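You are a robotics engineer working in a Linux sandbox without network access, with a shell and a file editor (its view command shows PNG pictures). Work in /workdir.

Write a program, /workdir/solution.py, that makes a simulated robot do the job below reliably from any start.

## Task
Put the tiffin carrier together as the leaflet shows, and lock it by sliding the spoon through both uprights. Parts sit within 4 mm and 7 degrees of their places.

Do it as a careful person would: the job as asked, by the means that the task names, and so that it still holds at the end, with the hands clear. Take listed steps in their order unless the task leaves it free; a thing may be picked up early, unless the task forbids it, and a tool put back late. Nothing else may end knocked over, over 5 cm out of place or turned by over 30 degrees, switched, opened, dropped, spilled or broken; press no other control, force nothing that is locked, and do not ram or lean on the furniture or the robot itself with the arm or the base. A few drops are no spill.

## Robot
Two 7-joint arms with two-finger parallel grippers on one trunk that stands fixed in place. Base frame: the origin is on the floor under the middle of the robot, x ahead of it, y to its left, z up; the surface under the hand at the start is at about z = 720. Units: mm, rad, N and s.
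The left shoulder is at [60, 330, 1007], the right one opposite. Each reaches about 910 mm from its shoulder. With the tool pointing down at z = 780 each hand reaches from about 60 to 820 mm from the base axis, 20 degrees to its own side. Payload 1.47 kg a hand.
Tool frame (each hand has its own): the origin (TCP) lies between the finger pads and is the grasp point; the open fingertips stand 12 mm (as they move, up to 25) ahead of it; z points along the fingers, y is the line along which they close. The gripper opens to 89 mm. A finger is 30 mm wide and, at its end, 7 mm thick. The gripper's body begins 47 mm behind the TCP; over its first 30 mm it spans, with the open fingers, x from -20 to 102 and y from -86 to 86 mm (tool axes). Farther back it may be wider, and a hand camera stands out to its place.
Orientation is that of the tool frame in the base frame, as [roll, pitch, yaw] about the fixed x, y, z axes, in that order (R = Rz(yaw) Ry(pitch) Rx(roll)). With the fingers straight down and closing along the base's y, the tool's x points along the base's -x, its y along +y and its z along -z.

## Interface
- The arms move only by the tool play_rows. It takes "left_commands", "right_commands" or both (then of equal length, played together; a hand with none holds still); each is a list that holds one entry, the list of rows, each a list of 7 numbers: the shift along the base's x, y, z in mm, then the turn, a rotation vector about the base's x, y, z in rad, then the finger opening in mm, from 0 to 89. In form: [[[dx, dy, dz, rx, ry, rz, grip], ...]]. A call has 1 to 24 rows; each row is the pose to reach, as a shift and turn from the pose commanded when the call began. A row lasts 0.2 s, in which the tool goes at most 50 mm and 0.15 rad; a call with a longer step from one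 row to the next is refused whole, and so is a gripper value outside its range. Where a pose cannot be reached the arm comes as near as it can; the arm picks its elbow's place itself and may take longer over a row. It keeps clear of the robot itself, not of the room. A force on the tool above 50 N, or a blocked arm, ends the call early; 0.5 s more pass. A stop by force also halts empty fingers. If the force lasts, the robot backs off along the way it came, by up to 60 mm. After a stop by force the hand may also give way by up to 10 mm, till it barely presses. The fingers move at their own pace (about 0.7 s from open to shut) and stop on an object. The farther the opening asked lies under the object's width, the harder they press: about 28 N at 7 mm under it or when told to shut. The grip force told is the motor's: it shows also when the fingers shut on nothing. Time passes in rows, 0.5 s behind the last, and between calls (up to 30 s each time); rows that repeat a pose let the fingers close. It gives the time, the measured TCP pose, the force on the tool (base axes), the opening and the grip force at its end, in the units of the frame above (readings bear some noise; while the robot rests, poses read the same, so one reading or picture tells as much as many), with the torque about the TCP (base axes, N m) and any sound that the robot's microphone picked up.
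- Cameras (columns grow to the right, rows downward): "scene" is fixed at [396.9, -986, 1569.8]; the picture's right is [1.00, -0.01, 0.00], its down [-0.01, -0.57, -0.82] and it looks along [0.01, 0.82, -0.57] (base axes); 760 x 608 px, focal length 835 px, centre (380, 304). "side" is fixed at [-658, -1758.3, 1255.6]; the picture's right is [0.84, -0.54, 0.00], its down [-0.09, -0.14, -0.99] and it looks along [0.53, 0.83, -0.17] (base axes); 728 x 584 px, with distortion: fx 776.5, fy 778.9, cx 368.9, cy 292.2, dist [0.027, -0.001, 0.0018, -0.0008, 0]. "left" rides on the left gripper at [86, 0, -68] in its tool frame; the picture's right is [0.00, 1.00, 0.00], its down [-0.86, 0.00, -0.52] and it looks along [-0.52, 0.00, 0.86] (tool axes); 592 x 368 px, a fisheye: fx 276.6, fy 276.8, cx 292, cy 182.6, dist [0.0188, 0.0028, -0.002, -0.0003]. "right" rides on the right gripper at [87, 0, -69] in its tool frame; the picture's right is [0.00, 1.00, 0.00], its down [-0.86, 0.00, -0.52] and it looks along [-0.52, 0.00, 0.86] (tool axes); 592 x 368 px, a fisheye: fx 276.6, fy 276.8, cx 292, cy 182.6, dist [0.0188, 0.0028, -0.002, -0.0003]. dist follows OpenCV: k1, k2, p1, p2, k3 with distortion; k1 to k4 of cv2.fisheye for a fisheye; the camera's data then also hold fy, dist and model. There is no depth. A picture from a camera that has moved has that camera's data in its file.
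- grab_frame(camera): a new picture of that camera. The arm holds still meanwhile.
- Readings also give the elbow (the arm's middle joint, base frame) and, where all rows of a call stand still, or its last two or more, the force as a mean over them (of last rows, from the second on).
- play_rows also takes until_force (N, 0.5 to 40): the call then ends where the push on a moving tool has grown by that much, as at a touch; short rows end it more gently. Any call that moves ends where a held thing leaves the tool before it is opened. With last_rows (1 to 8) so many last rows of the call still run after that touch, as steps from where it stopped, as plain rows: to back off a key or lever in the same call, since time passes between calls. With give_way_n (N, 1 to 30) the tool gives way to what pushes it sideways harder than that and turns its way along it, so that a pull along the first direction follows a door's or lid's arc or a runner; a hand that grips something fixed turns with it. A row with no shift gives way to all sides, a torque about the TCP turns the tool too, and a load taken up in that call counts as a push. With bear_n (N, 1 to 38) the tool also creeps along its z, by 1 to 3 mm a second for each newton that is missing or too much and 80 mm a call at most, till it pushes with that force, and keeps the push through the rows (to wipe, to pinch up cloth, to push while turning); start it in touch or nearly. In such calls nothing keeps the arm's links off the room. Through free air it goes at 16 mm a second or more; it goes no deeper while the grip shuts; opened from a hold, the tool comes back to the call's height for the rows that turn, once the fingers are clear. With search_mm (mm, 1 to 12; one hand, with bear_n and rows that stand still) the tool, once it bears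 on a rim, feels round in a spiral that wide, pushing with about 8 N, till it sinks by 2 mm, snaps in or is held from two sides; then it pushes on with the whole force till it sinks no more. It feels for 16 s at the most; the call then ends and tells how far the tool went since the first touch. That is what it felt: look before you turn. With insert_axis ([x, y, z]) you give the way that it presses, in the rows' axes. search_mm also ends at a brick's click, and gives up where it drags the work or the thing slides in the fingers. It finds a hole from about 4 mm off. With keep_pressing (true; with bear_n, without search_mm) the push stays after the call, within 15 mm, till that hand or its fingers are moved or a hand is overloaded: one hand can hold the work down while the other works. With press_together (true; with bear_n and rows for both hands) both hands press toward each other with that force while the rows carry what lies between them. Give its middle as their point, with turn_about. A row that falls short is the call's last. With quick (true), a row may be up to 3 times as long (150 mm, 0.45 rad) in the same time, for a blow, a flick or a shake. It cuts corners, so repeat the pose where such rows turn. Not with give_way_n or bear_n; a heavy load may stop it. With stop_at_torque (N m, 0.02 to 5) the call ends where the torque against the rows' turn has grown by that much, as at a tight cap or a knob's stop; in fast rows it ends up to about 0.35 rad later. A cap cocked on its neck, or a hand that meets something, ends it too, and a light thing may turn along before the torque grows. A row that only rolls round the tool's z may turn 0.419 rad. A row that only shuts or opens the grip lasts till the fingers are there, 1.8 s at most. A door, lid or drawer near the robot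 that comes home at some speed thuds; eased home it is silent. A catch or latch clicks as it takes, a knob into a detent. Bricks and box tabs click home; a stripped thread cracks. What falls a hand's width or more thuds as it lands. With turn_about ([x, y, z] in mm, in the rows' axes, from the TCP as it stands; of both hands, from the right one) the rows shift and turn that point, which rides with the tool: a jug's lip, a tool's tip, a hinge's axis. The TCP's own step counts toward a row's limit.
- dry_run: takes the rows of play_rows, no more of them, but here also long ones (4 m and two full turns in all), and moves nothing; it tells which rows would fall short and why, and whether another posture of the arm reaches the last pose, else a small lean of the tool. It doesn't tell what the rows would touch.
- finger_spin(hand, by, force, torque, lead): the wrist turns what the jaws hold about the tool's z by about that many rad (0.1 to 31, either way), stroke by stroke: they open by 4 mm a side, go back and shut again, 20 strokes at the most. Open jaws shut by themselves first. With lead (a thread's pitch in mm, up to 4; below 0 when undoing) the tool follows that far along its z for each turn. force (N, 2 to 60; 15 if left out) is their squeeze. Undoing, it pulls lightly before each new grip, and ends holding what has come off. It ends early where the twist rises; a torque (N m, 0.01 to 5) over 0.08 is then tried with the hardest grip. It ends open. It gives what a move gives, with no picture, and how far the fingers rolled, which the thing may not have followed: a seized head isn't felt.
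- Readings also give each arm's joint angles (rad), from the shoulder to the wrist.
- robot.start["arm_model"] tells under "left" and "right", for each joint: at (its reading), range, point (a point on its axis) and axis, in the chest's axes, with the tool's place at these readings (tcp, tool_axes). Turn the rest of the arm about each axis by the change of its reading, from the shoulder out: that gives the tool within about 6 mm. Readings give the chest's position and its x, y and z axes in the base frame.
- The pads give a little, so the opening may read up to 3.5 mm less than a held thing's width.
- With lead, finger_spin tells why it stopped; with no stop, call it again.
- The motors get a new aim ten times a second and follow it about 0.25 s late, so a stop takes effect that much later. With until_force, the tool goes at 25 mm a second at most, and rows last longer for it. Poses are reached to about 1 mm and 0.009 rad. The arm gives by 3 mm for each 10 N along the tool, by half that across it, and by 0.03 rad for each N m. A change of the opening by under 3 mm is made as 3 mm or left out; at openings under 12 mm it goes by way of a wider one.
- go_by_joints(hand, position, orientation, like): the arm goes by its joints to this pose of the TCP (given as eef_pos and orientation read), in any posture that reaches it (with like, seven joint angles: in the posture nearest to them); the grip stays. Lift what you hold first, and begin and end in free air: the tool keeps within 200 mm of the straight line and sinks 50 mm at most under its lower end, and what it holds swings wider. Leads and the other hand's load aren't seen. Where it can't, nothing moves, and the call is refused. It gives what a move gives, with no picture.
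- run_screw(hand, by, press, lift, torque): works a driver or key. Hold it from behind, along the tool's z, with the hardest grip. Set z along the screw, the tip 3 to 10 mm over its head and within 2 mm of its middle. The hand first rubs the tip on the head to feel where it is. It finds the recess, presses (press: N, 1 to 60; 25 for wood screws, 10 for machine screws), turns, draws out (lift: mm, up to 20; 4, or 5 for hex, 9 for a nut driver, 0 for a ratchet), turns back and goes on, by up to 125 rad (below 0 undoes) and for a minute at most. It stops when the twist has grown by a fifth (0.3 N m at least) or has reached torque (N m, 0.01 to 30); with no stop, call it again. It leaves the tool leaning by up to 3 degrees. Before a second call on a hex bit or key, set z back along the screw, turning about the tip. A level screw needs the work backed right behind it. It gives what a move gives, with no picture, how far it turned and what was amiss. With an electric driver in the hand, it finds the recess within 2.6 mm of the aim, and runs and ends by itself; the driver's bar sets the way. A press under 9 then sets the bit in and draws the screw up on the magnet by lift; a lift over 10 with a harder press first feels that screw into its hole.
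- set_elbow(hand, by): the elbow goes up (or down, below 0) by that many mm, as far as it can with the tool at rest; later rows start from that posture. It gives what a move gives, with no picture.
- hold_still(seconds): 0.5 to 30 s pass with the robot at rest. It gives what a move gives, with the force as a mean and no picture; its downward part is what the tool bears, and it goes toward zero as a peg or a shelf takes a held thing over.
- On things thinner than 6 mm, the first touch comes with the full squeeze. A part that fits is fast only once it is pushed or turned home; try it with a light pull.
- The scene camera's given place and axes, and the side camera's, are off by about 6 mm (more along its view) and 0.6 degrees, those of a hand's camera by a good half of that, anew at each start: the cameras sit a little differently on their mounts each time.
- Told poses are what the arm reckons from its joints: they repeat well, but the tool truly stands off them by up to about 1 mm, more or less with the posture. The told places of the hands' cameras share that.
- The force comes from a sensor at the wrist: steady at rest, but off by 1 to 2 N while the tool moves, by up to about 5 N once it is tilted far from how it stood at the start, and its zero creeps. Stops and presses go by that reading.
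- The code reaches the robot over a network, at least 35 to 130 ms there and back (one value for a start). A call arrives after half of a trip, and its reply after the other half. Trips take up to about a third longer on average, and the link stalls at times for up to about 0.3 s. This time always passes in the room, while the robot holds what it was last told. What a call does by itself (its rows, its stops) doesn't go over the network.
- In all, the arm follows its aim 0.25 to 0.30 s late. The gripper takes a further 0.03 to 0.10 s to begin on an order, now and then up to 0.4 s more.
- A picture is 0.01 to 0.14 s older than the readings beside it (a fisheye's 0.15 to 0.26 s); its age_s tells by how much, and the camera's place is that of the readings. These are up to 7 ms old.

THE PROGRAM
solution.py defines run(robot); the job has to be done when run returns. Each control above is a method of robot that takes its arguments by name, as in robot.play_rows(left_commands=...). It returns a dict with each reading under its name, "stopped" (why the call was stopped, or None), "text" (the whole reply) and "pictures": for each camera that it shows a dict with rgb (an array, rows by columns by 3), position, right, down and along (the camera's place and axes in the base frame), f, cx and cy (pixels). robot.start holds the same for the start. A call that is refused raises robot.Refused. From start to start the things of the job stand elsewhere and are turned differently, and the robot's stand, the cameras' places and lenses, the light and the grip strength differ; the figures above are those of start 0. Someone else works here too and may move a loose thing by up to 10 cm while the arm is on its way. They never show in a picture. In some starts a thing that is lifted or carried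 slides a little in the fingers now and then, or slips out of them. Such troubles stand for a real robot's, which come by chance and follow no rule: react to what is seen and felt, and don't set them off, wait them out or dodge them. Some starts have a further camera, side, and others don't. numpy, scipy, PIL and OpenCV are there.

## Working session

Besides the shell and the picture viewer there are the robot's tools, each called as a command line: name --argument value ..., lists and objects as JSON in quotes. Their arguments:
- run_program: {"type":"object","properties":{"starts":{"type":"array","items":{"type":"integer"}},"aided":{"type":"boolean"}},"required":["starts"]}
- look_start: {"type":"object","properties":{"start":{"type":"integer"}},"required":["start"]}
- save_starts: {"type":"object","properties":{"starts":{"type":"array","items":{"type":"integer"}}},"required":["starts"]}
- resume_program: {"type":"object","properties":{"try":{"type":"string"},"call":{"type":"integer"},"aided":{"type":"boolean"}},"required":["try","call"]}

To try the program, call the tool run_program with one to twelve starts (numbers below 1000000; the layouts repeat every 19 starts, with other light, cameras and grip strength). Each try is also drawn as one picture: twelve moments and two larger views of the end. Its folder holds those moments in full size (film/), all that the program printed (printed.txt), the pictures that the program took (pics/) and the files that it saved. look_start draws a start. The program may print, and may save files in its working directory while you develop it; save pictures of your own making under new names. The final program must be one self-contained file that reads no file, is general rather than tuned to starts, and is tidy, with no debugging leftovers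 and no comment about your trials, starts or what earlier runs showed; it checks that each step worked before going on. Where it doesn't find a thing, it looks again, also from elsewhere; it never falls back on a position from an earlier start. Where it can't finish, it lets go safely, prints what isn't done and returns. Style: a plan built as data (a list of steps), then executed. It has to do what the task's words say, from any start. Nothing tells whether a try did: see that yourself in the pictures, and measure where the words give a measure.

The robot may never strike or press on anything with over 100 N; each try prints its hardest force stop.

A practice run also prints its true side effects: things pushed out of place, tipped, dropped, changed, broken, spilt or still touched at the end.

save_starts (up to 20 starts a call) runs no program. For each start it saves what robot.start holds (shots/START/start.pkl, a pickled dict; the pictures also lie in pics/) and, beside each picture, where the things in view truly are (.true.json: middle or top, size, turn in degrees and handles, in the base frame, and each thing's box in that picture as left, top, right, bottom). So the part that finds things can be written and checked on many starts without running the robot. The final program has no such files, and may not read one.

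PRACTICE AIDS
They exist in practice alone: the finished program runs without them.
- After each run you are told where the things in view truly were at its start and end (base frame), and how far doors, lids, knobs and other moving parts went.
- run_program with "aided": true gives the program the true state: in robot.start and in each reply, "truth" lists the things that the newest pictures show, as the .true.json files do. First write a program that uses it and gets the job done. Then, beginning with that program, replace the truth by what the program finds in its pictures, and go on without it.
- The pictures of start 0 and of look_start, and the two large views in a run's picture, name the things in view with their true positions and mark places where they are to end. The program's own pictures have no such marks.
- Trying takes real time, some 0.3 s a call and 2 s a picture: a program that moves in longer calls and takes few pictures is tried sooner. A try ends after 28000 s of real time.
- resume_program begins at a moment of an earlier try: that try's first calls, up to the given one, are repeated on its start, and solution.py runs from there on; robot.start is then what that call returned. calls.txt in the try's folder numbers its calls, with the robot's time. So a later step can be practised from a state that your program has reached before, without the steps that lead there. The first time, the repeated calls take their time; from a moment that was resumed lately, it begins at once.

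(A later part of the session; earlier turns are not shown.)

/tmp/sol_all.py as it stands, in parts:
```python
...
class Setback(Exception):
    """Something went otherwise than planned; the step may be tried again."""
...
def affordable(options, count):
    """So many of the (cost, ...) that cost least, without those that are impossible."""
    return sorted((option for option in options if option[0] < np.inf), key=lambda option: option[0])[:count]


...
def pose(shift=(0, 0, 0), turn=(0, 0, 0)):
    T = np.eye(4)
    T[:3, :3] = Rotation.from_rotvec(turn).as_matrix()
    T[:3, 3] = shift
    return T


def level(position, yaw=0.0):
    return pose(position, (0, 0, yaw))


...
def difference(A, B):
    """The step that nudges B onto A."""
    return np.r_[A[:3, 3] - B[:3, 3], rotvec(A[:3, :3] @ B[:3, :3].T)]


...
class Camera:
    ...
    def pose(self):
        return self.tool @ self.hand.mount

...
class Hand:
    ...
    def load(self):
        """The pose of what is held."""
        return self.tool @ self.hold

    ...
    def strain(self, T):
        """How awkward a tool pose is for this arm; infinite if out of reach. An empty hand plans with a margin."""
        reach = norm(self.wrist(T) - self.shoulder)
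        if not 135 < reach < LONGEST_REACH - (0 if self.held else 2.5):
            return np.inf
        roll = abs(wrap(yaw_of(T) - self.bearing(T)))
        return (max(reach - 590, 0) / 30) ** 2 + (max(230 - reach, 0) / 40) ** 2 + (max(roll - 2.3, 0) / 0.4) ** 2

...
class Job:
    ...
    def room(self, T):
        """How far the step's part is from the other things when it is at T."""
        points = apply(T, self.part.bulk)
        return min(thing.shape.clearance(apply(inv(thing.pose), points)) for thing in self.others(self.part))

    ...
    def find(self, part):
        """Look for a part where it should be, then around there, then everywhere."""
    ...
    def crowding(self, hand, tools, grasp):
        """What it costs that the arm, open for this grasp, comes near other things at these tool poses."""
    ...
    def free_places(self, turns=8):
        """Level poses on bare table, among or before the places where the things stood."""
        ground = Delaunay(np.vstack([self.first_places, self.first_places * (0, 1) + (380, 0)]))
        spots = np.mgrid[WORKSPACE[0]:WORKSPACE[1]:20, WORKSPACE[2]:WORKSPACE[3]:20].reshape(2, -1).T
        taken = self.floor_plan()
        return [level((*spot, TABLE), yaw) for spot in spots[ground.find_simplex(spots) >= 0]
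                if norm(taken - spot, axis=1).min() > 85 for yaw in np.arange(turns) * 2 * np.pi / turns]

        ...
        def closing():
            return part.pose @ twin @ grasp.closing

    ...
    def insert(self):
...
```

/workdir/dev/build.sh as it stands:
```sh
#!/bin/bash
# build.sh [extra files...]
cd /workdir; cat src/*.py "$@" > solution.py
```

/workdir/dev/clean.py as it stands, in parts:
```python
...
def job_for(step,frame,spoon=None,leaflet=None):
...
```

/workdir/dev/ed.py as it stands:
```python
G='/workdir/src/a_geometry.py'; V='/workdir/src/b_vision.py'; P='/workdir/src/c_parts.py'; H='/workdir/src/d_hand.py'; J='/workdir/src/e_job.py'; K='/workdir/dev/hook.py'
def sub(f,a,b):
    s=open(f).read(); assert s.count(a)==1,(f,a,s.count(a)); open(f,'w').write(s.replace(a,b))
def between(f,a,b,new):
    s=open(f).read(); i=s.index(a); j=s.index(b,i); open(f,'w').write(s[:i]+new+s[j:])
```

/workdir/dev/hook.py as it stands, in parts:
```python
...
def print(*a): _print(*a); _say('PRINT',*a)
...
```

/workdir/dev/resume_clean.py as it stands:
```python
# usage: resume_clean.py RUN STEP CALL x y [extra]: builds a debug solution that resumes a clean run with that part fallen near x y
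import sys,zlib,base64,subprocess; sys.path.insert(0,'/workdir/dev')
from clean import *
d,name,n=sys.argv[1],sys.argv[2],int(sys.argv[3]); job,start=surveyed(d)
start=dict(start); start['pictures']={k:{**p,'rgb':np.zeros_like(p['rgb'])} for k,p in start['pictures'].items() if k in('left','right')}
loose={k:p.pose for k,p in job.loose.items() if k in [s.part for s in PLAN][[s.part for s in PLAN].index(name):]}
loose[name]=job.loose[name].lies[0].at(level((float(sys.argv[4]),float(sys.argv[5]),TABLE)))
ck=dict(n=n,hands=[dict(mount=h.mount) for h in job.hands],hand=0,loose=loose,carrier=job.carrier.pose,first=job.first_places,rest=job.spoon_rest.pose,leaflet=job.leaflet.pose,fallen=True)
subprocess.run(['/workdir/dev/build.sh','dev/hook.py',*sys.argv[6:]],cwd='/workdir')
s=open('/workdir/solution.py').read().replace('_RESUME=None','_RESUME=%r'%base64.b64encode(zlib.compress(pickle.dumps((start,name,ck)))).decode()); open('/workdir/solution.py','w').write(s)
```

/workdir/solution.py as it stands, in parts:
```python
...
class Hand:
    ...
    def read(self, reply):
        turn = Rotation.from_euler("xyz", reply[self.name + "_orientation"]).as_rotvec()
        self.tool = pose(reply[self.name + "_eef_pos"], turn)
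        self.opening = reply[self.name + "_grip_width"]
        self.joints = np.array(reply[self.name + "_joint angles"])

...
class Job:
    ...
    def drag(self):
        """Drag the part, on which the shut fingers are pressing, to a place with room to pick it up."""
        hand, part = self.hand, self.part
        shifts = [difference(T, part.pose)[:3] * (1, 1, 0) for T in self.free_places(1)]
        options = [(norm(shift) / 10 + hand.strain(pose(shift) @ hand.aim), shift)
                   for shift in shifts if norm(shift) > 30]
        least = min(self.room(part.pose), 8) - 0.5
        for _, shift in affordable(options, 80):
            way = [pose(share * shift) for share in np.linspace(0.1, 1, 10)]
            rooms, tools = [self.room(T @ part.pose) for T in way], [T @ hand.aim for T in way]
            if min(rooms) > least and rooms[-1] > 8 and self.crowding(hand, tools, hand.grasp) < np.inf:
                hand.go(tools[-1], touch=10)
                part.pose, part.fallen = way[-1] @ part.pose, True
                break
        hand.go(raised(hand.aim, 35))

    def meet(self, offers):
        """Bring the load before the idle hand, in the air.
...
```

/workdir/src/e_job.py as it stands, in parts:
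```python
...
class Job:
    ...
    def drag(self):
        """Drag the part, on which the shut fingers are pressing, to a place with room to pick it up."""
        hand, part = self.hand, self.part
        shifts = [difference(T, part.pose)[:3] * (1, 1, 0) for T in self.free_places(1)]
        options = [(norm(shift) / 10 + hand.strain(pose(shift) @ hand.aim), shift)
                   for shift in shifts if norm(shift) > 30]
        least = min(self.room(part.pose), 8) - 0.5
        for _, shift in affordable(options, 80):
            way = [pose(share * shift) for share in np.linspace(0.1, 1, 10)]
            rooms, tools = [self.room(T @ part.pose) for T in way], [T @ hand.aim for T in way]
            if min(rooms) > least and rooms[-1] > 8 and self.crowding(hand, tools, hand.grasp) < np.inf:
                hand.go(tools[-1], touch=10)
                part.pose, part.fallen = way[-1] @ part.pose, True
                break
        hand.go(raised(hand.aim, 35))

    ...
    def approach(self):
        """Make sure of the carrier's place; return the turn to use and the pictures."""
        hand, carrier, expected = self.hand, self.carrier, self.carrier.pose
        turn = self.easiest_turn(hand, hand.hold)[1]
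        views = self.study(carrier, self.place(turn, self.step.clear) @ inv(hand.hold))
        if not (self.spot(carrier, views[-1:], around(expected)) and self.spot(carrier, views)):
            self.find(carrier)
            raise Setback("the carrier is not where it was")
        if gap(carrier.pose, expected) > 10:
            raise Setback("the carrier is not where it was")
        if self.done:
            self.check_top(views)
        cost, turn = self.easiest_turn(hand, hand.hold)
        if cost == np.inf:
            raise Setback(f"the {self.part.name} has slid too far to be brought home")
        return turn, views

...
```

```bash
cd /workdir && cat src/c_parts.py | sed -n 95,199p; cat dev/clean.py; cat dev/t_172.py | head -40
```

```text
    def twins(self, T):
        """All poses at which the part would look as it does at T."""
        turns = np.arange(0, 2 * np.pi - 1e-6, self.period or np.pi / 6)
        return [T @ turned(turn) for turn in turns]

    def lowest(self, T):
        return apply(T, self.bulk)[:, 2].min()

    def shift(self, A, B):
        """How far its points move at most between two poses."""
        return norm(apply(A, self.bulk) - apply(B, self.bulk), axis=1).max()


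LEANS = (0, -0.2, 0.2, -0.35, 0.35)
HALF_TURN, FULL_TURN = np.arange(0, np.pi, 0.04), np.arange(0, 2 * np.pi, 0.04)


def make_tin(name, height, colour):
    rim = oval(50.5)
    wall = np.array([(x, y, height - depth) for x, y in rim[:, :2] for depth in (20, 28)])
    grasps = []
    for y in (-51, 51):
        grasps += pinches((0, y, max(height - 34, 12)), 36, (1.5, 12), LEANS, (0, -0.3, 0.3))
        grasps += pinches((0, y, height - 24), 36, (1.5, 12), LEANS[:1], (-0.55, 0.55, -0.75, 0.75))
    return Part(name, tin_shape(height), [Lie([(height, rim)])], True, np.pi, grasps, colour=colour, colour_points=wall)


def make_handle():
    upright = Lie([(22, sides(-68, 68, 14)), (22, ends(68, -14, 14)), (65, sides(-38, 38, 8))], HALF_TURN)
    on_side = Lie([(8, sides(-38, 38, 8, -63)), (32, sides(-68, 68, 1, -24.4)), (41, ends(38, -24, -5))],
                  FULL_TURN, 24.05, 1.823)
    by_plate = [pickup(pose((70, -k * 9, 21.6)) @ rolled(k * np.pi / 2), 0, 32, (0.3, 5)) for k in (-1, 1)]
    by_foot = [pickup(pose((38, -k * 9, -1)) @ rolled(k * np.pi / 2) @ turned(-k * np.pi / 2), 1, 32, (0.3, 5))
               for k in (-1, 1)]
    by_end = pinches((-58, 0, 4), 42, (22, 32), (0.3, 0.45, 0.6))
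    return Part("handle", handle_shape(), [upright, on_side], False, np.pi, pinches((0, 0, 40), 44, (11, 19), LEANS),
                by_plate + by_foot + by_end, presses([(0, 7.5, 63.2)], on_side.roll))


def make_spoon():
    outline = [sides(SPOON_TIP_X, 50, 4), oval(21, 14, BOWL_X)]
    lies = [Lie([(height + 1, marks) for marks in outline], FULL_TURN, height) for height in (25.6, 2.5)]
    by_bowl = pinches((BOWL_X + 2, 0, -20), 46, (22, 31), (-0.15, -0.28, -0.42, 0))
    by_shaft = [pickup(pointing_down((x, 0, 1), yaw), cost + np.pi - yaw, 24, (4, 10), 14)
                for x, cost in ((-70, 5), (-50, 2), (-30, 0), (-10, 9), (10, 10), (30, 11)) for yaw in (0, np.pi)]
    return Part("spoon", spoon_shape(), lies, grasps=by_bowl, pickups=by_shaft,
                presses=presses([(x, 0, 1) for x in (BOWL_X, 0, -78)]), profile=spoon_profile_shape())


def make_leaflet():
    """It faces the robot."""
    lines = [(on_leaflet(start, up), end)
             for start, end, up in ((-202, 202, 97), (-202, 202, 185), (64, 113, 41), (64, 113, 51))]
    plan = [(z, sides(start, end, 0, y)[::2]) for (start, y, z), end in lines]
    return Part("leaflet", leaflet_shape(), [Lie(plan, np.arange(-0.4, 0.4, 0.02) - np.pi / 2)])


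def make_parts():
    parts = [
        Part("frame", frame_shape(), [Lie([(3, oval(46))])], True, np.pi),
        make_tin("deep tin", 62, "green"),
        make_tin("medium tin", 52, "yellow"),
        make_tin("shallow tin", 42, "red"),
        Part("lid", lid_shape(), [Lie([(8, oval(52.6)), (22, oval(10.5))])], True, 0,
             pinches((0, 0, 10.5), 46, (16, 25), LEANS)),
        make_handle(),
        make_spoon(),
    ]
    return {part.name: part for part in parts}


def sightings(lie, views, region, count):
    """Poses in the region at which a part may be lying in this way."""
    return [lie.at(T) for T in plan_peaks(lie.plan, lie.yaws, views, region, count)]


def search_lying(part, lie, views, blockers, region):
    peaks = sightings(lie, views, region, 5)
    peaks = [T for T in peaks if not part.colour or colour_at(apply(T, part.colour_points), views) == part.colour]
    if part.round_plan and part.period:
        peaks = [best_yaw(part.shape, T, views, blockers) for T in peaks[:3]]
    peaks = promising(part.shape, peaks, views, blockers, 3, 2)
    return best_of(fit(part.shape, T, views, blockers, ON_TABLE) for T in peaks)


def best_yaw(shape, T, views, blockers):
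    nearest = sorted((view for view in views if view.sees(T[None, :3, 3])[0]), key=lambda view: gap(view.pose, T))
    turns = [T @ turned(yaw) for yaw in np.arange(0, np.pi, 0.06)]
    return promising(shape, turns, nearest[:3] or views, blockers, 1, 2)[0]


def search_leaning(part, views, blockers, region):
    """Fit a long part that lies with one end or both on something.

    In a single view it looks much as if it lay on the table; the other views tell how high its ends are.
    """
    lie, guesses = part.lies[-1], []
    for view in views:
        eye = view.pose[:3, 3]
        for T in promising(part.shape, sightings(lie, [view], region, 4), [view], blockers, 2):
            tips = apply(T, np.array([(70, 0, 0), (-70, 0, 0)]))
            for lifts in itertools.product((0, 8, 17, 27, 42, 60, 80), repeat=2):
                head, tail = tips + (eye - tips) * np.array(lifts)[:, None] / (eye[2] - T[2, 3])
                guesses.append(heading(head, head - tail) @ pose((-70, 0, 0)) @ rolled(lie.roll))
    return best_of(loose_fits(part.shape, guesses, views, blockers, 6))
# helpers for runs of the clean build: tool poses and views from pics/
import sys,json; sys.path.insert(0,'/workdir/dev')
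from rv import *
START=pickle.load(open('/workdir/shots/0/start.pkl','rb'))
def cam(d,n):
    j=json.load(open(f'/workdir/runs/{d}/pics/{n}.json')); return pose(j['position'],rotvec(np.array([j['right'],j['down'],j['along']]).T))
def tool(job,d,n):
    h=job.hands['right' in n]; return cam(d,n)@inv(h.told_mount)
def put(job,d,n):
    h=job.hands['right' in n]; h.tool=h.aim=tool(job,d,n); h.joints=h.joints.copy(); h.joints[6]=h.side*wrap(yaw_of(h.aim)-h.bearing(h.aim)); return h
def view(job,d,n,opening):
    h=put(job,d,n); h.opening=opening; return View(h,cv2.imread(f'/workdir/runs/{d}/pics/{n}.png')[:,:,::-1].copy())
def job_for(step,frame,spoon=None,leaflet=None):
    job=Job(Fake(START))
    for st in PLAN:
        job.step=st
        if st.part==step: break
        job.carrier.pose=job.loose[st.part].pose=np.eye(4); job.add_to_carrier()
    job.part=job.loose[step]; job.carrier.pose=level((*frame[:2],TABLE),np.radians(frame[2]))
    if spoon: job.spoon_rest.pose=level((*spoon,TABLE+25.6),-np.pi/2)
    return job
def surveyed(d):
    """The job after the survey, from a clean run's pictures."""
    start=pickle.load(open(f'/workdir/shots/{d.split("start")[1]}/start.pkl','rb')); job=Job(Fake(start))
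    names=sorted(f.split('/')[-1][:-4] for f in glob.glob(f'/workdir/runs/{d}/pics/0*.png') if '/000_' not in f)[:6]
    views={h:[view(job,d,n,88.9) for n in names if h.name in n] for h in job.hands}
    job.tour=lambda *a:views; job.survey(); return job,start
def skip_to(job,step):
    for st in PLAN:
        job.step=st; job.part=job.loose[st.part]
        if st.part==step: break
        job.part.pose=job.carrier.pose; job.add_to_carrier()
import sys; sys.path.insert(0,'/workdir/dev')
from clean import *
from t_top import top_fit
d='027_start172'; job,start=surveyed(d); skip_to(job,'spoon'); print(job.carrier.pose[:3,3],job.leaflet.pose[:3,3])
pickle.dump(dict(mounts=[h.mount for h in job.hands],carrier=job.carrier.pose,first=job.first_places,rest=job.spoon_rest.pose,leaflet=job.leaflet.pose),open('/tmp/s172.pkl','wb'))
for a,b in (('394_left','399_left'),('541_left','546_left'),('569_left','573_left'),('1312_left','1316_left')):
    views=[view(job,d,n,26.4) for n in (a,b)]
    print(a,job.spot(job.carrier,views[-1:],around(job.carrier.pose)),job.spot(job.carrier,views),job.carrier.pose[:3,3],np.degrees(yaw_of(job.carrier.pose)),'%.2f'%rate(job.carrier.shape,job.carrier.pose,views,job.blockers(job.carrier)).merit,np.array(top_fit(job,views)))
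```

View /workdir/runs/029_start172/film.png

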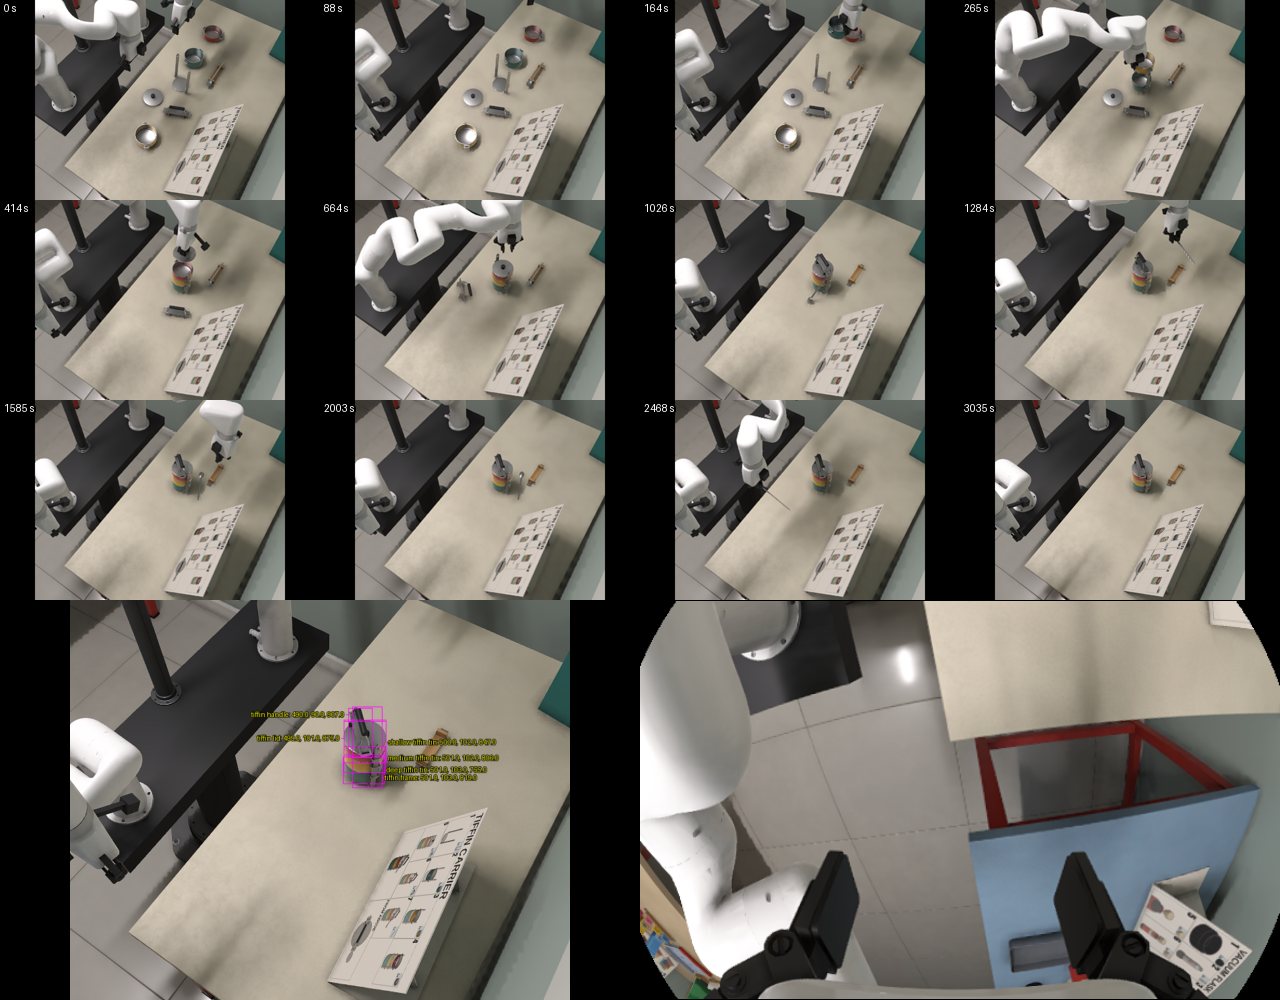

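```bash
cd /workdir && cat > dev/t_drag2.py <<'E'
import sys; sys.path.insert(0,'/workdir/dev')
from clean import *
s=pickle.load(open('/tmp/s172.pkl','rb'))
job=job_for('spoon',(499.5,102.2,149.1)); job.first_places=s['first']; job.spoon_rest.pose=s['rest']; job.leaflet.pose=s['leaflet']
part=job.part; part.pose=level((591.3,155.4,721.3),np.radians(112.8)); part.fallen=True
print('room',job.room(part.pose))
hand=job.hand=job.hands[1]
for g in part.presses:
    if abs(g.closing[0,3]+85.8)<.2 and abs(g.closing[1,3])<.1:
        hand.grasp=g; hand.aim=part.pose@g.closing
        print('press',g.closing[:3,0].round(1),job.crowding(hand,[hand.aim],g))
        shifts = [difference(T, part.pose)[:3] * (1, 1, 0) for T in job.free_places(1)]
        options = [(norm(shift) / 10 + hand.strain(pose(shift) @ hand.aim), shift) for shift in shifts if norm(shift) > 30]
        print(len(options))
        for i,(c, shift) in enumerate(affordable(options, 200)):
            way = [pose(share * shift) for share in np.linspace(0.1, 1, 10)]
            rooms, tools = [job.room(T @ part.pose) for T in way], [T @ hand.aim for T in way]
            if i<8 or min(rooms)>2: print(i,'%.0f'%c,shift.round(),np.round(rooms),job.crowding(hand, tools, hand.grasp))
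        break
E
python dev/t_drag2.py | head -50; sed -n 1,94p src/c_parts.py
```

```text
room 27.04812355937078
press [0. 1. 0.] 0.0
214
0 12 [-71.  85.  -0.] [30. 34. 37. 38. 34. 31. 28. 26. 25. 26.] inf
1 14 [-91.  85.  -0.] [32. 37. 35. 30. 26. 21. 16. 14. 14. 15.] inf
2 14 [-71. 105.  -0.] [29. 32. 34. 37. 38. 36. 34. 35. 37. 41.] inf
3 15 [-91. 105.  -0.] [31. 36. 38. 33. 29. 25. 23. 24. 27. 32.] inf
4 15 [-111.   85.   -0.] [34. 37. 30. 23. 17. 11.  8.  6.  8. 11.] inf
5 16 [-71. 125.  -0.] [29. 30. 33. 34. 36. 37. 39. 45. 50. 56.] inf
6 16 [-111.  105.   -0.] [33. 38. 32. 26. 21. 16. 14. 16. 20. 27.] inf
7 16 [-91. 125.  -0.] [30. 34. 38. 36. 33. 31. 32. 36. 43. 51.] inf
9 18 [-111.  125.   -0.] [32. 38. 35. 29. 24. 22. 24. 29. 37. 47.] inf
10 18 [-131.  105.   -0.] [35. 35. 27. 19. 13.  9.  9. 11. 17. 27.] inf
11 18 [-71. 145.  -0.] [28. 29. 30. 31. 32. 33. 38. 43. 49. 56.] inf
13 18 [-91. 145.  -0.] [30. 33. 35. 38. 37. 39. 43. 50. 59. 70.] inf
14 19 [-131.  125.   -0.] [34. 36. 29. 22. 17. 15. 17. 24. 34. 47.] inf
15 19 [-111.  145.   -0.] [32. 36. 37. 32. 29. 30. 35. 43. 54. 66.] inf
18 20 [-131.  145.   -0.] [34. 38. 32. 25. 22. 23. 29. 39. 52. 66.] inf
19 20 [-151.  125.   -0.] [36. 33. 24. 16. 10. 10. 13. 22. 35. 51.] inf
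20 20 [-91. 165.  -0.] [29. 31. 33. 35. 37. 43. 49. 58. 67. 76.] inf
22 21 [-111.  165.   -0.] [31. 35. 39. 35. 35. 39. 47. 58. 71. 86.] inf
23 21 [-71. 165.  -0.] [27. 27. 28. 28. 28. 31. 36. 42. 49. 56.] inf
25 22 [-151.  145.   -0.] [36. 34. 26. 19. 15. 17. 25. 37. 53. 70.] inf
27 22 [-131.  165.   -0.] [33. 38. 34. 29. 28. 33. 42. 54. 70. 86.] inf
28 22 [-171.  125.   -0.] [38. 29. 19. 10.  4.  5. 12. 24. 40. 58.] inf
32 23 [-151.  165.   -0.] [35. 36. 28. 22. 22. 27. 38. 53. 70. 89.] inf
33 23 [-171.  145.   -0.] [37. 31. 21. 13. 10. 13. 24. 39. 57. 76.] inf
34 23 [-111.  185.   -0.] [30. 34. 36. 39. 42. 49. 60. 73. 85. 96.] inf
35 23 [-91. 185.  -0.] [29. 30. 31. 32. 34. 42. 49. 58. 67. 76.] inf
38 23 [-131.  185.   -0.] [ 32.  37.  36.  33.  35.  43.  55.  70.  87. 106.] inf
40 24 [-71. 185.  -0.] [27. 26. 25. 25. 24. 30. 35. 42. 49. 56.] inf
42 24 [-171.  165.   -0.] [37. 32. 23. 16. 16. 24. 37. 54. 74. 95.] inf
43 24 [-151.  185.   -0.] [ 34.  37.  31.  26.  29.  38.  52.  69.  88. 109.] inf
44 24 [-191.  145.   -0.] [39. 27. 16.  9.  6. 12. 25. 43. 63. 82.] inf
48 26 [-131.  205.   -0.] [ 31.  35.  38.  37.  43.  53.  68.  86. 103. 116.] inf
49 26 [-171.  185.   -0.] [ 36.  34.  25.  21.  24.  35.  51.  70.  91. 113.] inf
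50 26 [-111.  205.   -0.] [29. 32. 34. 36. 44. 52. 63. 74. 85. 96.] inf
51 26 [-191.  165.   -0.] [ 38.  29.  18.  11.  12.  22.  38.  58.  80. 102.] inf
55 26 [-151.  205.   -0.] [ 33.  39.  33.  31.  37.  49.  66.  85. 106. 128.] inf
57 26 [-91. 205.  -0.] [28. 28. 29. 29. 34. 40. 49. 58. 67. 76.] inf
60 27 [-191.  185.   -0.] [ 37.  30.  20.  15.  20.  33.  52.  73.  96. 121.] inf
61 27 [-171.  205.   -0.] [ 35.  35.  28.  26.  32.  46.  65.  86. 109. 133.] inf
62 27 [-211.  165.   -0.] [ 38.  25.  13.   8.  10.  22.  41.  63.  85. 108.] inf
70 28 [-131.  225.   -0.] [ 30.  34.  38.  41.  51.  64.  77.  90. 103. 116.] inf
71 28 [-151.  225.   -0.] [ 32.  38.  35.  37.  46.  61.  79. 101. 121. 136.] inf
72 28 [-191.  205.   -0.] [ 37.  32.  23.  21.  29.  45.  65.  89. 113. 139.] inf
73 28 [-211.  185.   -0.] [ 38.  26.  15.  11.  17.  33.  54.  78. 103. 126.] inf
78 29 [-171.  225.   -0.] [ 34.  37.  30.  31.  41.  58.  79. 102. 126. 152.] inf
79 29 [-111.  225.   -0.] [28. 30. 32. 34. 42. 52. 63. 74. 85. 96.] inf
86 30 [-211.  205.   -0.] [ 38.  28.  18.  16.  26.  45.  68.  93. 120. 145.] inf


# ---------------------------------------------------------------- the parts

def oval(a, b=None, centre=0.0):
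    b = b or a
    angles = np.linspace(0, 2 * np.pi, int(8 + a), endpoint=False)
    c, s = np.cos(angles), np.sin(angles)
    return np.column_stack([centre + a * c, b * s, np.arctan2(a * s, b * c)])


def sides(start, end, half_width, y=0.0):
    return np.array([(x, y + k * half_width, np.pi / 2) for x in np.arange(start + 2, end, 6.0) for k in (-1, 1)])


def ends(half_length, start, end):
    return np.array([(k * half_length, y, 0) for y in np.arange(start + 1, end, 3.0) for k in (-1, 1)])


@dataclass
class Lie:
    """A way in which a part rests on the table."""
    plan: list                          # the level edges that it shows, see plan_peaks
    yaws: tuple = (0.0,)                # at which that plan is tried
    height: float = 0.0                 # of the part's origin
    roll: float = 0.0

    def at(self, T):
        """The part's pose over T, a level pose on the table."""
        return raised(T, self.height) @ rolled(self.roll)

    def lifted(self, by):
        """The same on something that is so high."""
        return replace(self, plan=[(z + by, marks) for z, marks in self.plan], height=self.height + by)


@dataclass(eq=False)
class Grasp:
    """Tool poses in a part's frame."""
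    closing: np.ndarray                 # as the fingers close
    carrying: np.ndarray                # once the part has settled between the pads
    cost: float
    opening: float                      # of the fingers on their way to it
    width: tuple                        # range of the opening when the part is held
    deeper: float = 0.0                 # how much deeper the fingers go, unless they touch the table before


def pinches(fingertips, opening, width, leans, tips=(0,)):
    """Grasps with the fingertips at this point. Leaning and tipping buy reach; the first lean is the best."""
    grasps = []
    for lean, tip in itertools.product(leans, tips):
        tool = drawn_back(pointing_down(np.add(fingertips, 15 * abs(np.sin(lean)) * UP), 0, lean), 24)
        tipped = drawn_back(drawn_back(tool, -12) @ rolled(tip), 12)
        grasps.append(Grasp(tipped, tool, 12 * abs(lean - leans[0]) + 70 * tip ** 2, opening, width))
    return grasps


def pickup(fingertips, cost, *how):
    """A grasp for a fallen part, with the fingertips at this pose."""
    return Grasp(drawn_back(fingertips, 24), drawn_back(fingertips, 24), 30 + cost, *how)


def presses(points, roll=0.0):
    """Ways to set the shut fingers on these points of a fallen part, which lies with this roll."""
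    tips = [pose(point) @ rolled(-roll) @ pointing_down((0, 0, 0), yaw) @ rolled(tip) @ pose((0, -7 * np.sign(tip), 0))
            for point in points for yaw in np.arange(8) * np.pi / 4 for tip in (0, -0.6, 0.6)]
    return [pickup(T, 25 + 8 * slant_of(rolled(roll) @ T), 0, None, 8) for T in tips]


@dataclass(eq=False)
class Part:
    name: str
    shape: Shape
    lies: list = ()                     # the first is how it is laid out
    round_plan: bool = False            # whether their level edges look the same at any yaw
    period: float = 2 * np.pi           # the turn after which the part looks the same; 0 for any turn
    grasps: list = ()
    pickups: list = ()
    presses: list = ()
    colour: str = None
    colour_points: np.ndarray = None
    profile: Shape = None               # of a flat part, which looks the same from above and below
    pose: np.ndarray = None             # where it was last seen
    fallen: bool = False                # whether it may have turned over
    face_up: bool = False               # whether a flat part has been seen to lie right side up on the table

    def __post_init__(self):
        self.bulk = self.shape.bulk()
        self.length = np.ptp(self.bulk, axis=0).max()

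    def lies_flat(self):
        return any(abs(self.pose[2, 3] - TABLE - lie.height) < 1.5 and abs(tilt_of(self.pose) - lie.roll) < 0.01
                   for lie in self.lies)
```

```bash
cd /workdir && PYTHONPATH=dev:$PYTHONPATH python - <<'E'
from ed import *
sub(J,"""            self.find(carrier)
            raise Setback("the carrier is not where it was")
        if gap""","""            self.find(carrier)
        if gap""")
sub(J,"for _, shift in affordable(options, 80):\n            way","for _, shift in affordable(options, 300):\n            way")
E
sed -i 's/if i<8 or min(rooms)>2: print/if min(rooms)>7 and job.crowding(hand, tools, hand.grasp)<np.inf: print/; s/affordable(options, 200)/affordable(options, 300)/' dev/t_drag2.py; time python dev/t_drag2.py | head -8
```

```text
room 27.04812355937078
press [0. 1. 0.] 0.0
214
real	0m2.562s
user	0m2.594s
sys	0m0.272s
```

```bash
cd /workdir && PYTHONPATH=dev:$PYTHONPATH python - <<'E'
from ed import *
sub(J,"""                part.pose, part.fallen = way[-1] @ part.pose, True
                break
""","""                part.pose, part.fallen = way[-1] @ part.pose, True
                break
        else:
            self.misses.update((hand, press) for press in part.presses)
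""")
sub(P,"0, None, 8) for T in tips]","0, None, 14) for T in tips]")
E
python dev/resume_clean.py 027_start172 spoon 550 590 150 && python -c "import ast;ast.parse(open('solution.py').read())" && echo ok
```

```text
ok
```

resume_program --try "027_start172" --call 550 --aided true

```text
start 172: the program ran to its end; ended at 2511 s after 445 calls; force stops 0; side effects: none; picture: runs/030_start172/film.png
truly, at the start (base frame, mm): tiffin frame middle [501.0, 103.0, 819.0], turned 149.0 degrees; deep tiffin tin middle [478.0, 272.0, 751.0], turned 75.0 degrees; medium tiffin tin middle [521.0, -256.0, 746.0], turned 128.0 degrees; shallow tiffin tin middle [479.0, 504.0, 741.0], turned 176.0 degrees; tiffin lid middle [421.0, -49.0, 733.0], turned 89.0 degrees; tiffin handle middle [574.0, -63.0, 756.0], turned -156.0 degrees; tiffin spoon middle [630.0, 251.0, 744.0], turned -90.0 degrees
truly, at the end (base frame, mm): tiffin frame middle [501.0, 103.0, 819.0], turned 149.0 degrees; deep tiffin tin middle [501.0, 103.0, 755.0], turned -31.0 degrees; medium tiffin tin middle [501.0, 102.0, 806.0], turned 149.0 degrees; shallow tiffin tin middle [500.0, 102.0, 847.0], turned 149.0 degrees; tiffin lid middle [499.0, 101.0, 875.0], turned 86.0 degrees; tiffin handle middle [501.0, 103.0, 907.0], turned -31.0 degrees; tiffin spoon middle [486.0, 112.0, 894.0], turned 149.0 degrees
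Setback: the spoon is not between the fingers.
Setback: something is in the left hand's way.
Setback: the spoon has left the fingers.
Setback: the spoon has left the fingers.
Setback: the left arm has fallen short.
Setback: the handle is no longer in place.
Setback: the handle has moved.
The handle is in place.
The spoon is in place.
```

```bash
cd /workdir; grep -E "===|PRINT|STEP|let go|short" runs/030_start172/log.txt | cut -c1-200
```

```text
550 0s ######## STEP spoon
564 1477s === face up False 0.68[0.58 0.81]688 rim -0.8 err [0.5 0.4 -2.7] yaw 0.5 tilt 2.8/180
566 1485s === grasp spoon right [-85.8 0.0 24.8] [0.56 -0.00 -0.83] [-0.00 -1.00 0.00] twin 0
577 1516s === dragged to [590.9 155.1 722.0] err [1.0 1.1 -2.6] yaw 1.2 tilt 1.2/180
592 1576s === face up False 0.59[0.48 0.75]658 rim -2.7 err [-0.1 0.9 -3.7] yaw 0.3 tilt 2.4/180
594 1583s === grasp spoon right [-85.8 0.0 24.8] [0.56 -0.00 -0.83] [0.00 1.00 0.00] twin 0
602 1606s PRINT Setback: the spoon is not between the fingers.
618 1671s === face up False 0.59[0.48 0.74]661 rim -2.6 err [-0.0 1.1 -4.1] yaw 0.3 tilt 2.2/180
620 1679s === grasp spoon right [77.2 5.5 24.8] [-0.40 -0.40 -0.83] [0.71 -0.71 0.00] twin 0
633 1708s === dragged to [589.3 154.7 719.8] err [-0.7 0.6 -4.8] yaw 0.1 tilt 0.9/180
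649 1769s === face up False 0.59[0.48 0.75]653 rim -2.4 err [0.4 0.2 -5.2] yaw 0.5 tilt 1.2/180
650 1769s === grasp spoon left [71.7 0.0 25.0] [0.00 -0.00 -1.00] [1.00 0.00 0.00] twin 0
658 1797s PRINT Setback: something is in the left hand's way.
673 1837s === face up False 0.66[0.54 0.83]686 rim -2.5 err [-0.0 0.6 -4.0] yaw 0.1 tilt 2.7/180
674 1837s === grasp spoon left [71.7 -0.0 25.0] [0.00 0.00 -1.00] [-1.00 0.00 0.00] twin 0
688 1872s === dragged to [520.0 240.0 720.5] err [-2.0 1.9 -4.1] yaw -0.7 tilt 2.6/180
703 1907s === face up False 0.74[0.65 0.83]656 rim -1.4 err [0.3 0.5 -3.2] yaw -0.0 tilt 2.2/180
704 1907s === grasp spoon left [30.0 -0.0 25.0] [0.00 0.00 -1.00] [-1.00 0.00 0.00] twin 0
722 1948s === meet True ('left', '[383 -119 1108]', 'z', '[-0.35 -0.61 -0.71]', 'x', '[0.87 -0.49 -0.00]') ('right', '[316 -192 1168]', 'z', '[0.35 0.62 -0.70]', 'x', '[-0.87 0.50 0.00]')
725 1953s === side ['0.15[0.56 0.04]120', '0.66[0.67 0.60]106'] err [-1.0 0.1 -0.9] yaw 0.8 tilt 135.1/135
725 1953s === put down False [521.8 239.0 719.9]
732 1972s === meet True ('left', '[429 -124 1090]', 'z', '[0.01 -1.00 0.00]', 'x', '[-1.00 -0.01 -0.00]') ('right', '[490 -246 1090]', 'z', '[-0.15 0.99 -0.00]', 'x', '[0.99 0.15 -0.00]')
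744 1993s === handed over True right err [1.2 -0.5 -0.1] yaw -0.1 tilt 89.5/90
749 2004s PRINT Setback: the spoon has left the fingers.
765 2040s === face up True 0.66[0.70 0.62]480 rim 6.3 err [1.0 1.3 -0.0] yaw -0.1 tilt 2.0/1
766 2040s === grasp spoon right [-30.0 -0.0 25.0] [0.00 0.00 -1.00] [-1.00 0.00 0.00] twin 0
779 2068s === put down False [430.9 -273.9 722.4]
781 2071s PRINT Setback: the spoon has left the fingers.
796 2103s === face up False 0.75[0.68 0.82]646 rim -1.8 err [0.9 0.0 -3.0] yaw -0.4 tilt 1.0/180
797 2103s === grasp spoon right [-30.0 -0.0 25.0] [0.00 0.00 -1.00] [-1.00 0.00 0.00] twin 0
815 2143s === meet True ('right', '[430 -168 1107]', 'z', '[0.00 0.71 -0.71]', 'x', '[1.00 -0.00 0.00]') ('left', '[348 -72 1167]', 'z', '[0.00 -0.71 -0.70]', 'x', '[-1.00 0.00 -0.00]')
819 2150s === side ['0.17[0.60 0.06]118', '0.76[0.76 0.70]118'] err [0.3 0.9 -0.2] yaw -1.2 tilt 135.1/135
819 2150s === put down False [445.6 -272.5 720.5]
824 2160s === meet True ('right', '[439 -156 1090]', 'z', '[-0.51 0.86 0.00]', 'x', '[0.86 0.51 0.00]') ('left', '[274 -113 1090]', 'z', '[0.62 -0.78 -0.00]', 'x', '[-0.78 -0.62 -0.00]')
835 2179s === handed over True left err [-0.5 -0.1 0.9] yaw 0.2 tilt 90.0/90
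839 2188s PRINT Setback: the left arm has fallen short.
840 2190s === unwind left
856 2208s === unwound [439.8 407.2 1069.7]
874 2267s let go [-36.8 -192.8 24.4] TRULY [-35.4 -191.6 30.6] yaw -60 tilt 14
876 2271s === put down True [628.7 250.4 745.6]
876 2271s PRINT Setback: the handle is no longer in place.
876 2271s ######## STEP handle
877 2271s === grasp handle left [0.0 0.0 64.0] [0.00 -0.00 -1.00] [1.00 0.00 0.00] twin 180
880 2278s PRINT Setback: the handle has moved.
886 2286s === grasp handle left [0.0 0.0 64.0] [0.00 -0.00 -1.00] [1.00 0.00 0.00] twin 180
916 2347s let go [-0.1 -0.4 151.3] TRULY [0.0 0.0 151.7] yaw 0 tilt 0
923 2357s PRINT The handle is in place.
923 2357s ######## STEP spoon
929 2364s === grasp spoon left [77.3 0.0 6.0] [-0.15 -0.00 -0.99] [0.99 -0.00 -0.15] twin 0
983 2482s let go [18.0 0.4 178.7] TRULY [17.5 0.0 178.6] yaw 0 tilt 0
992 2501s PRINT The spoon is in place.
```

View /workdir/runs/030_start172/film.png

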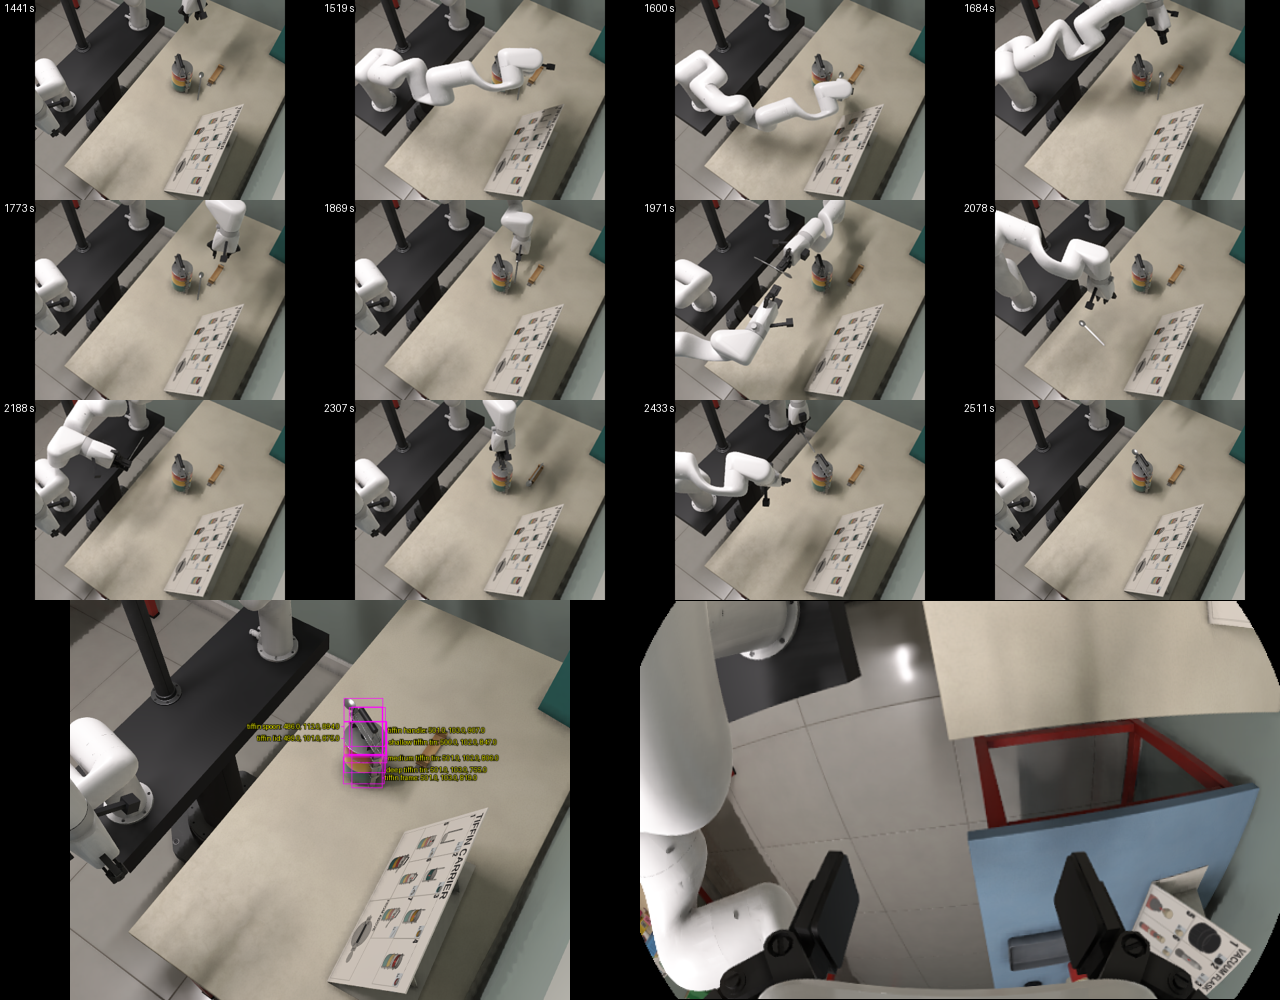

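```bash
cd /workdir && dev/build.sh dev/hook.py && rm -rf /tmp/src_031 && cp -r src /tmp/src_031; df -h . | tail -1
```

```text
/dev/vda        252G  5.2G   76G   7% /
```

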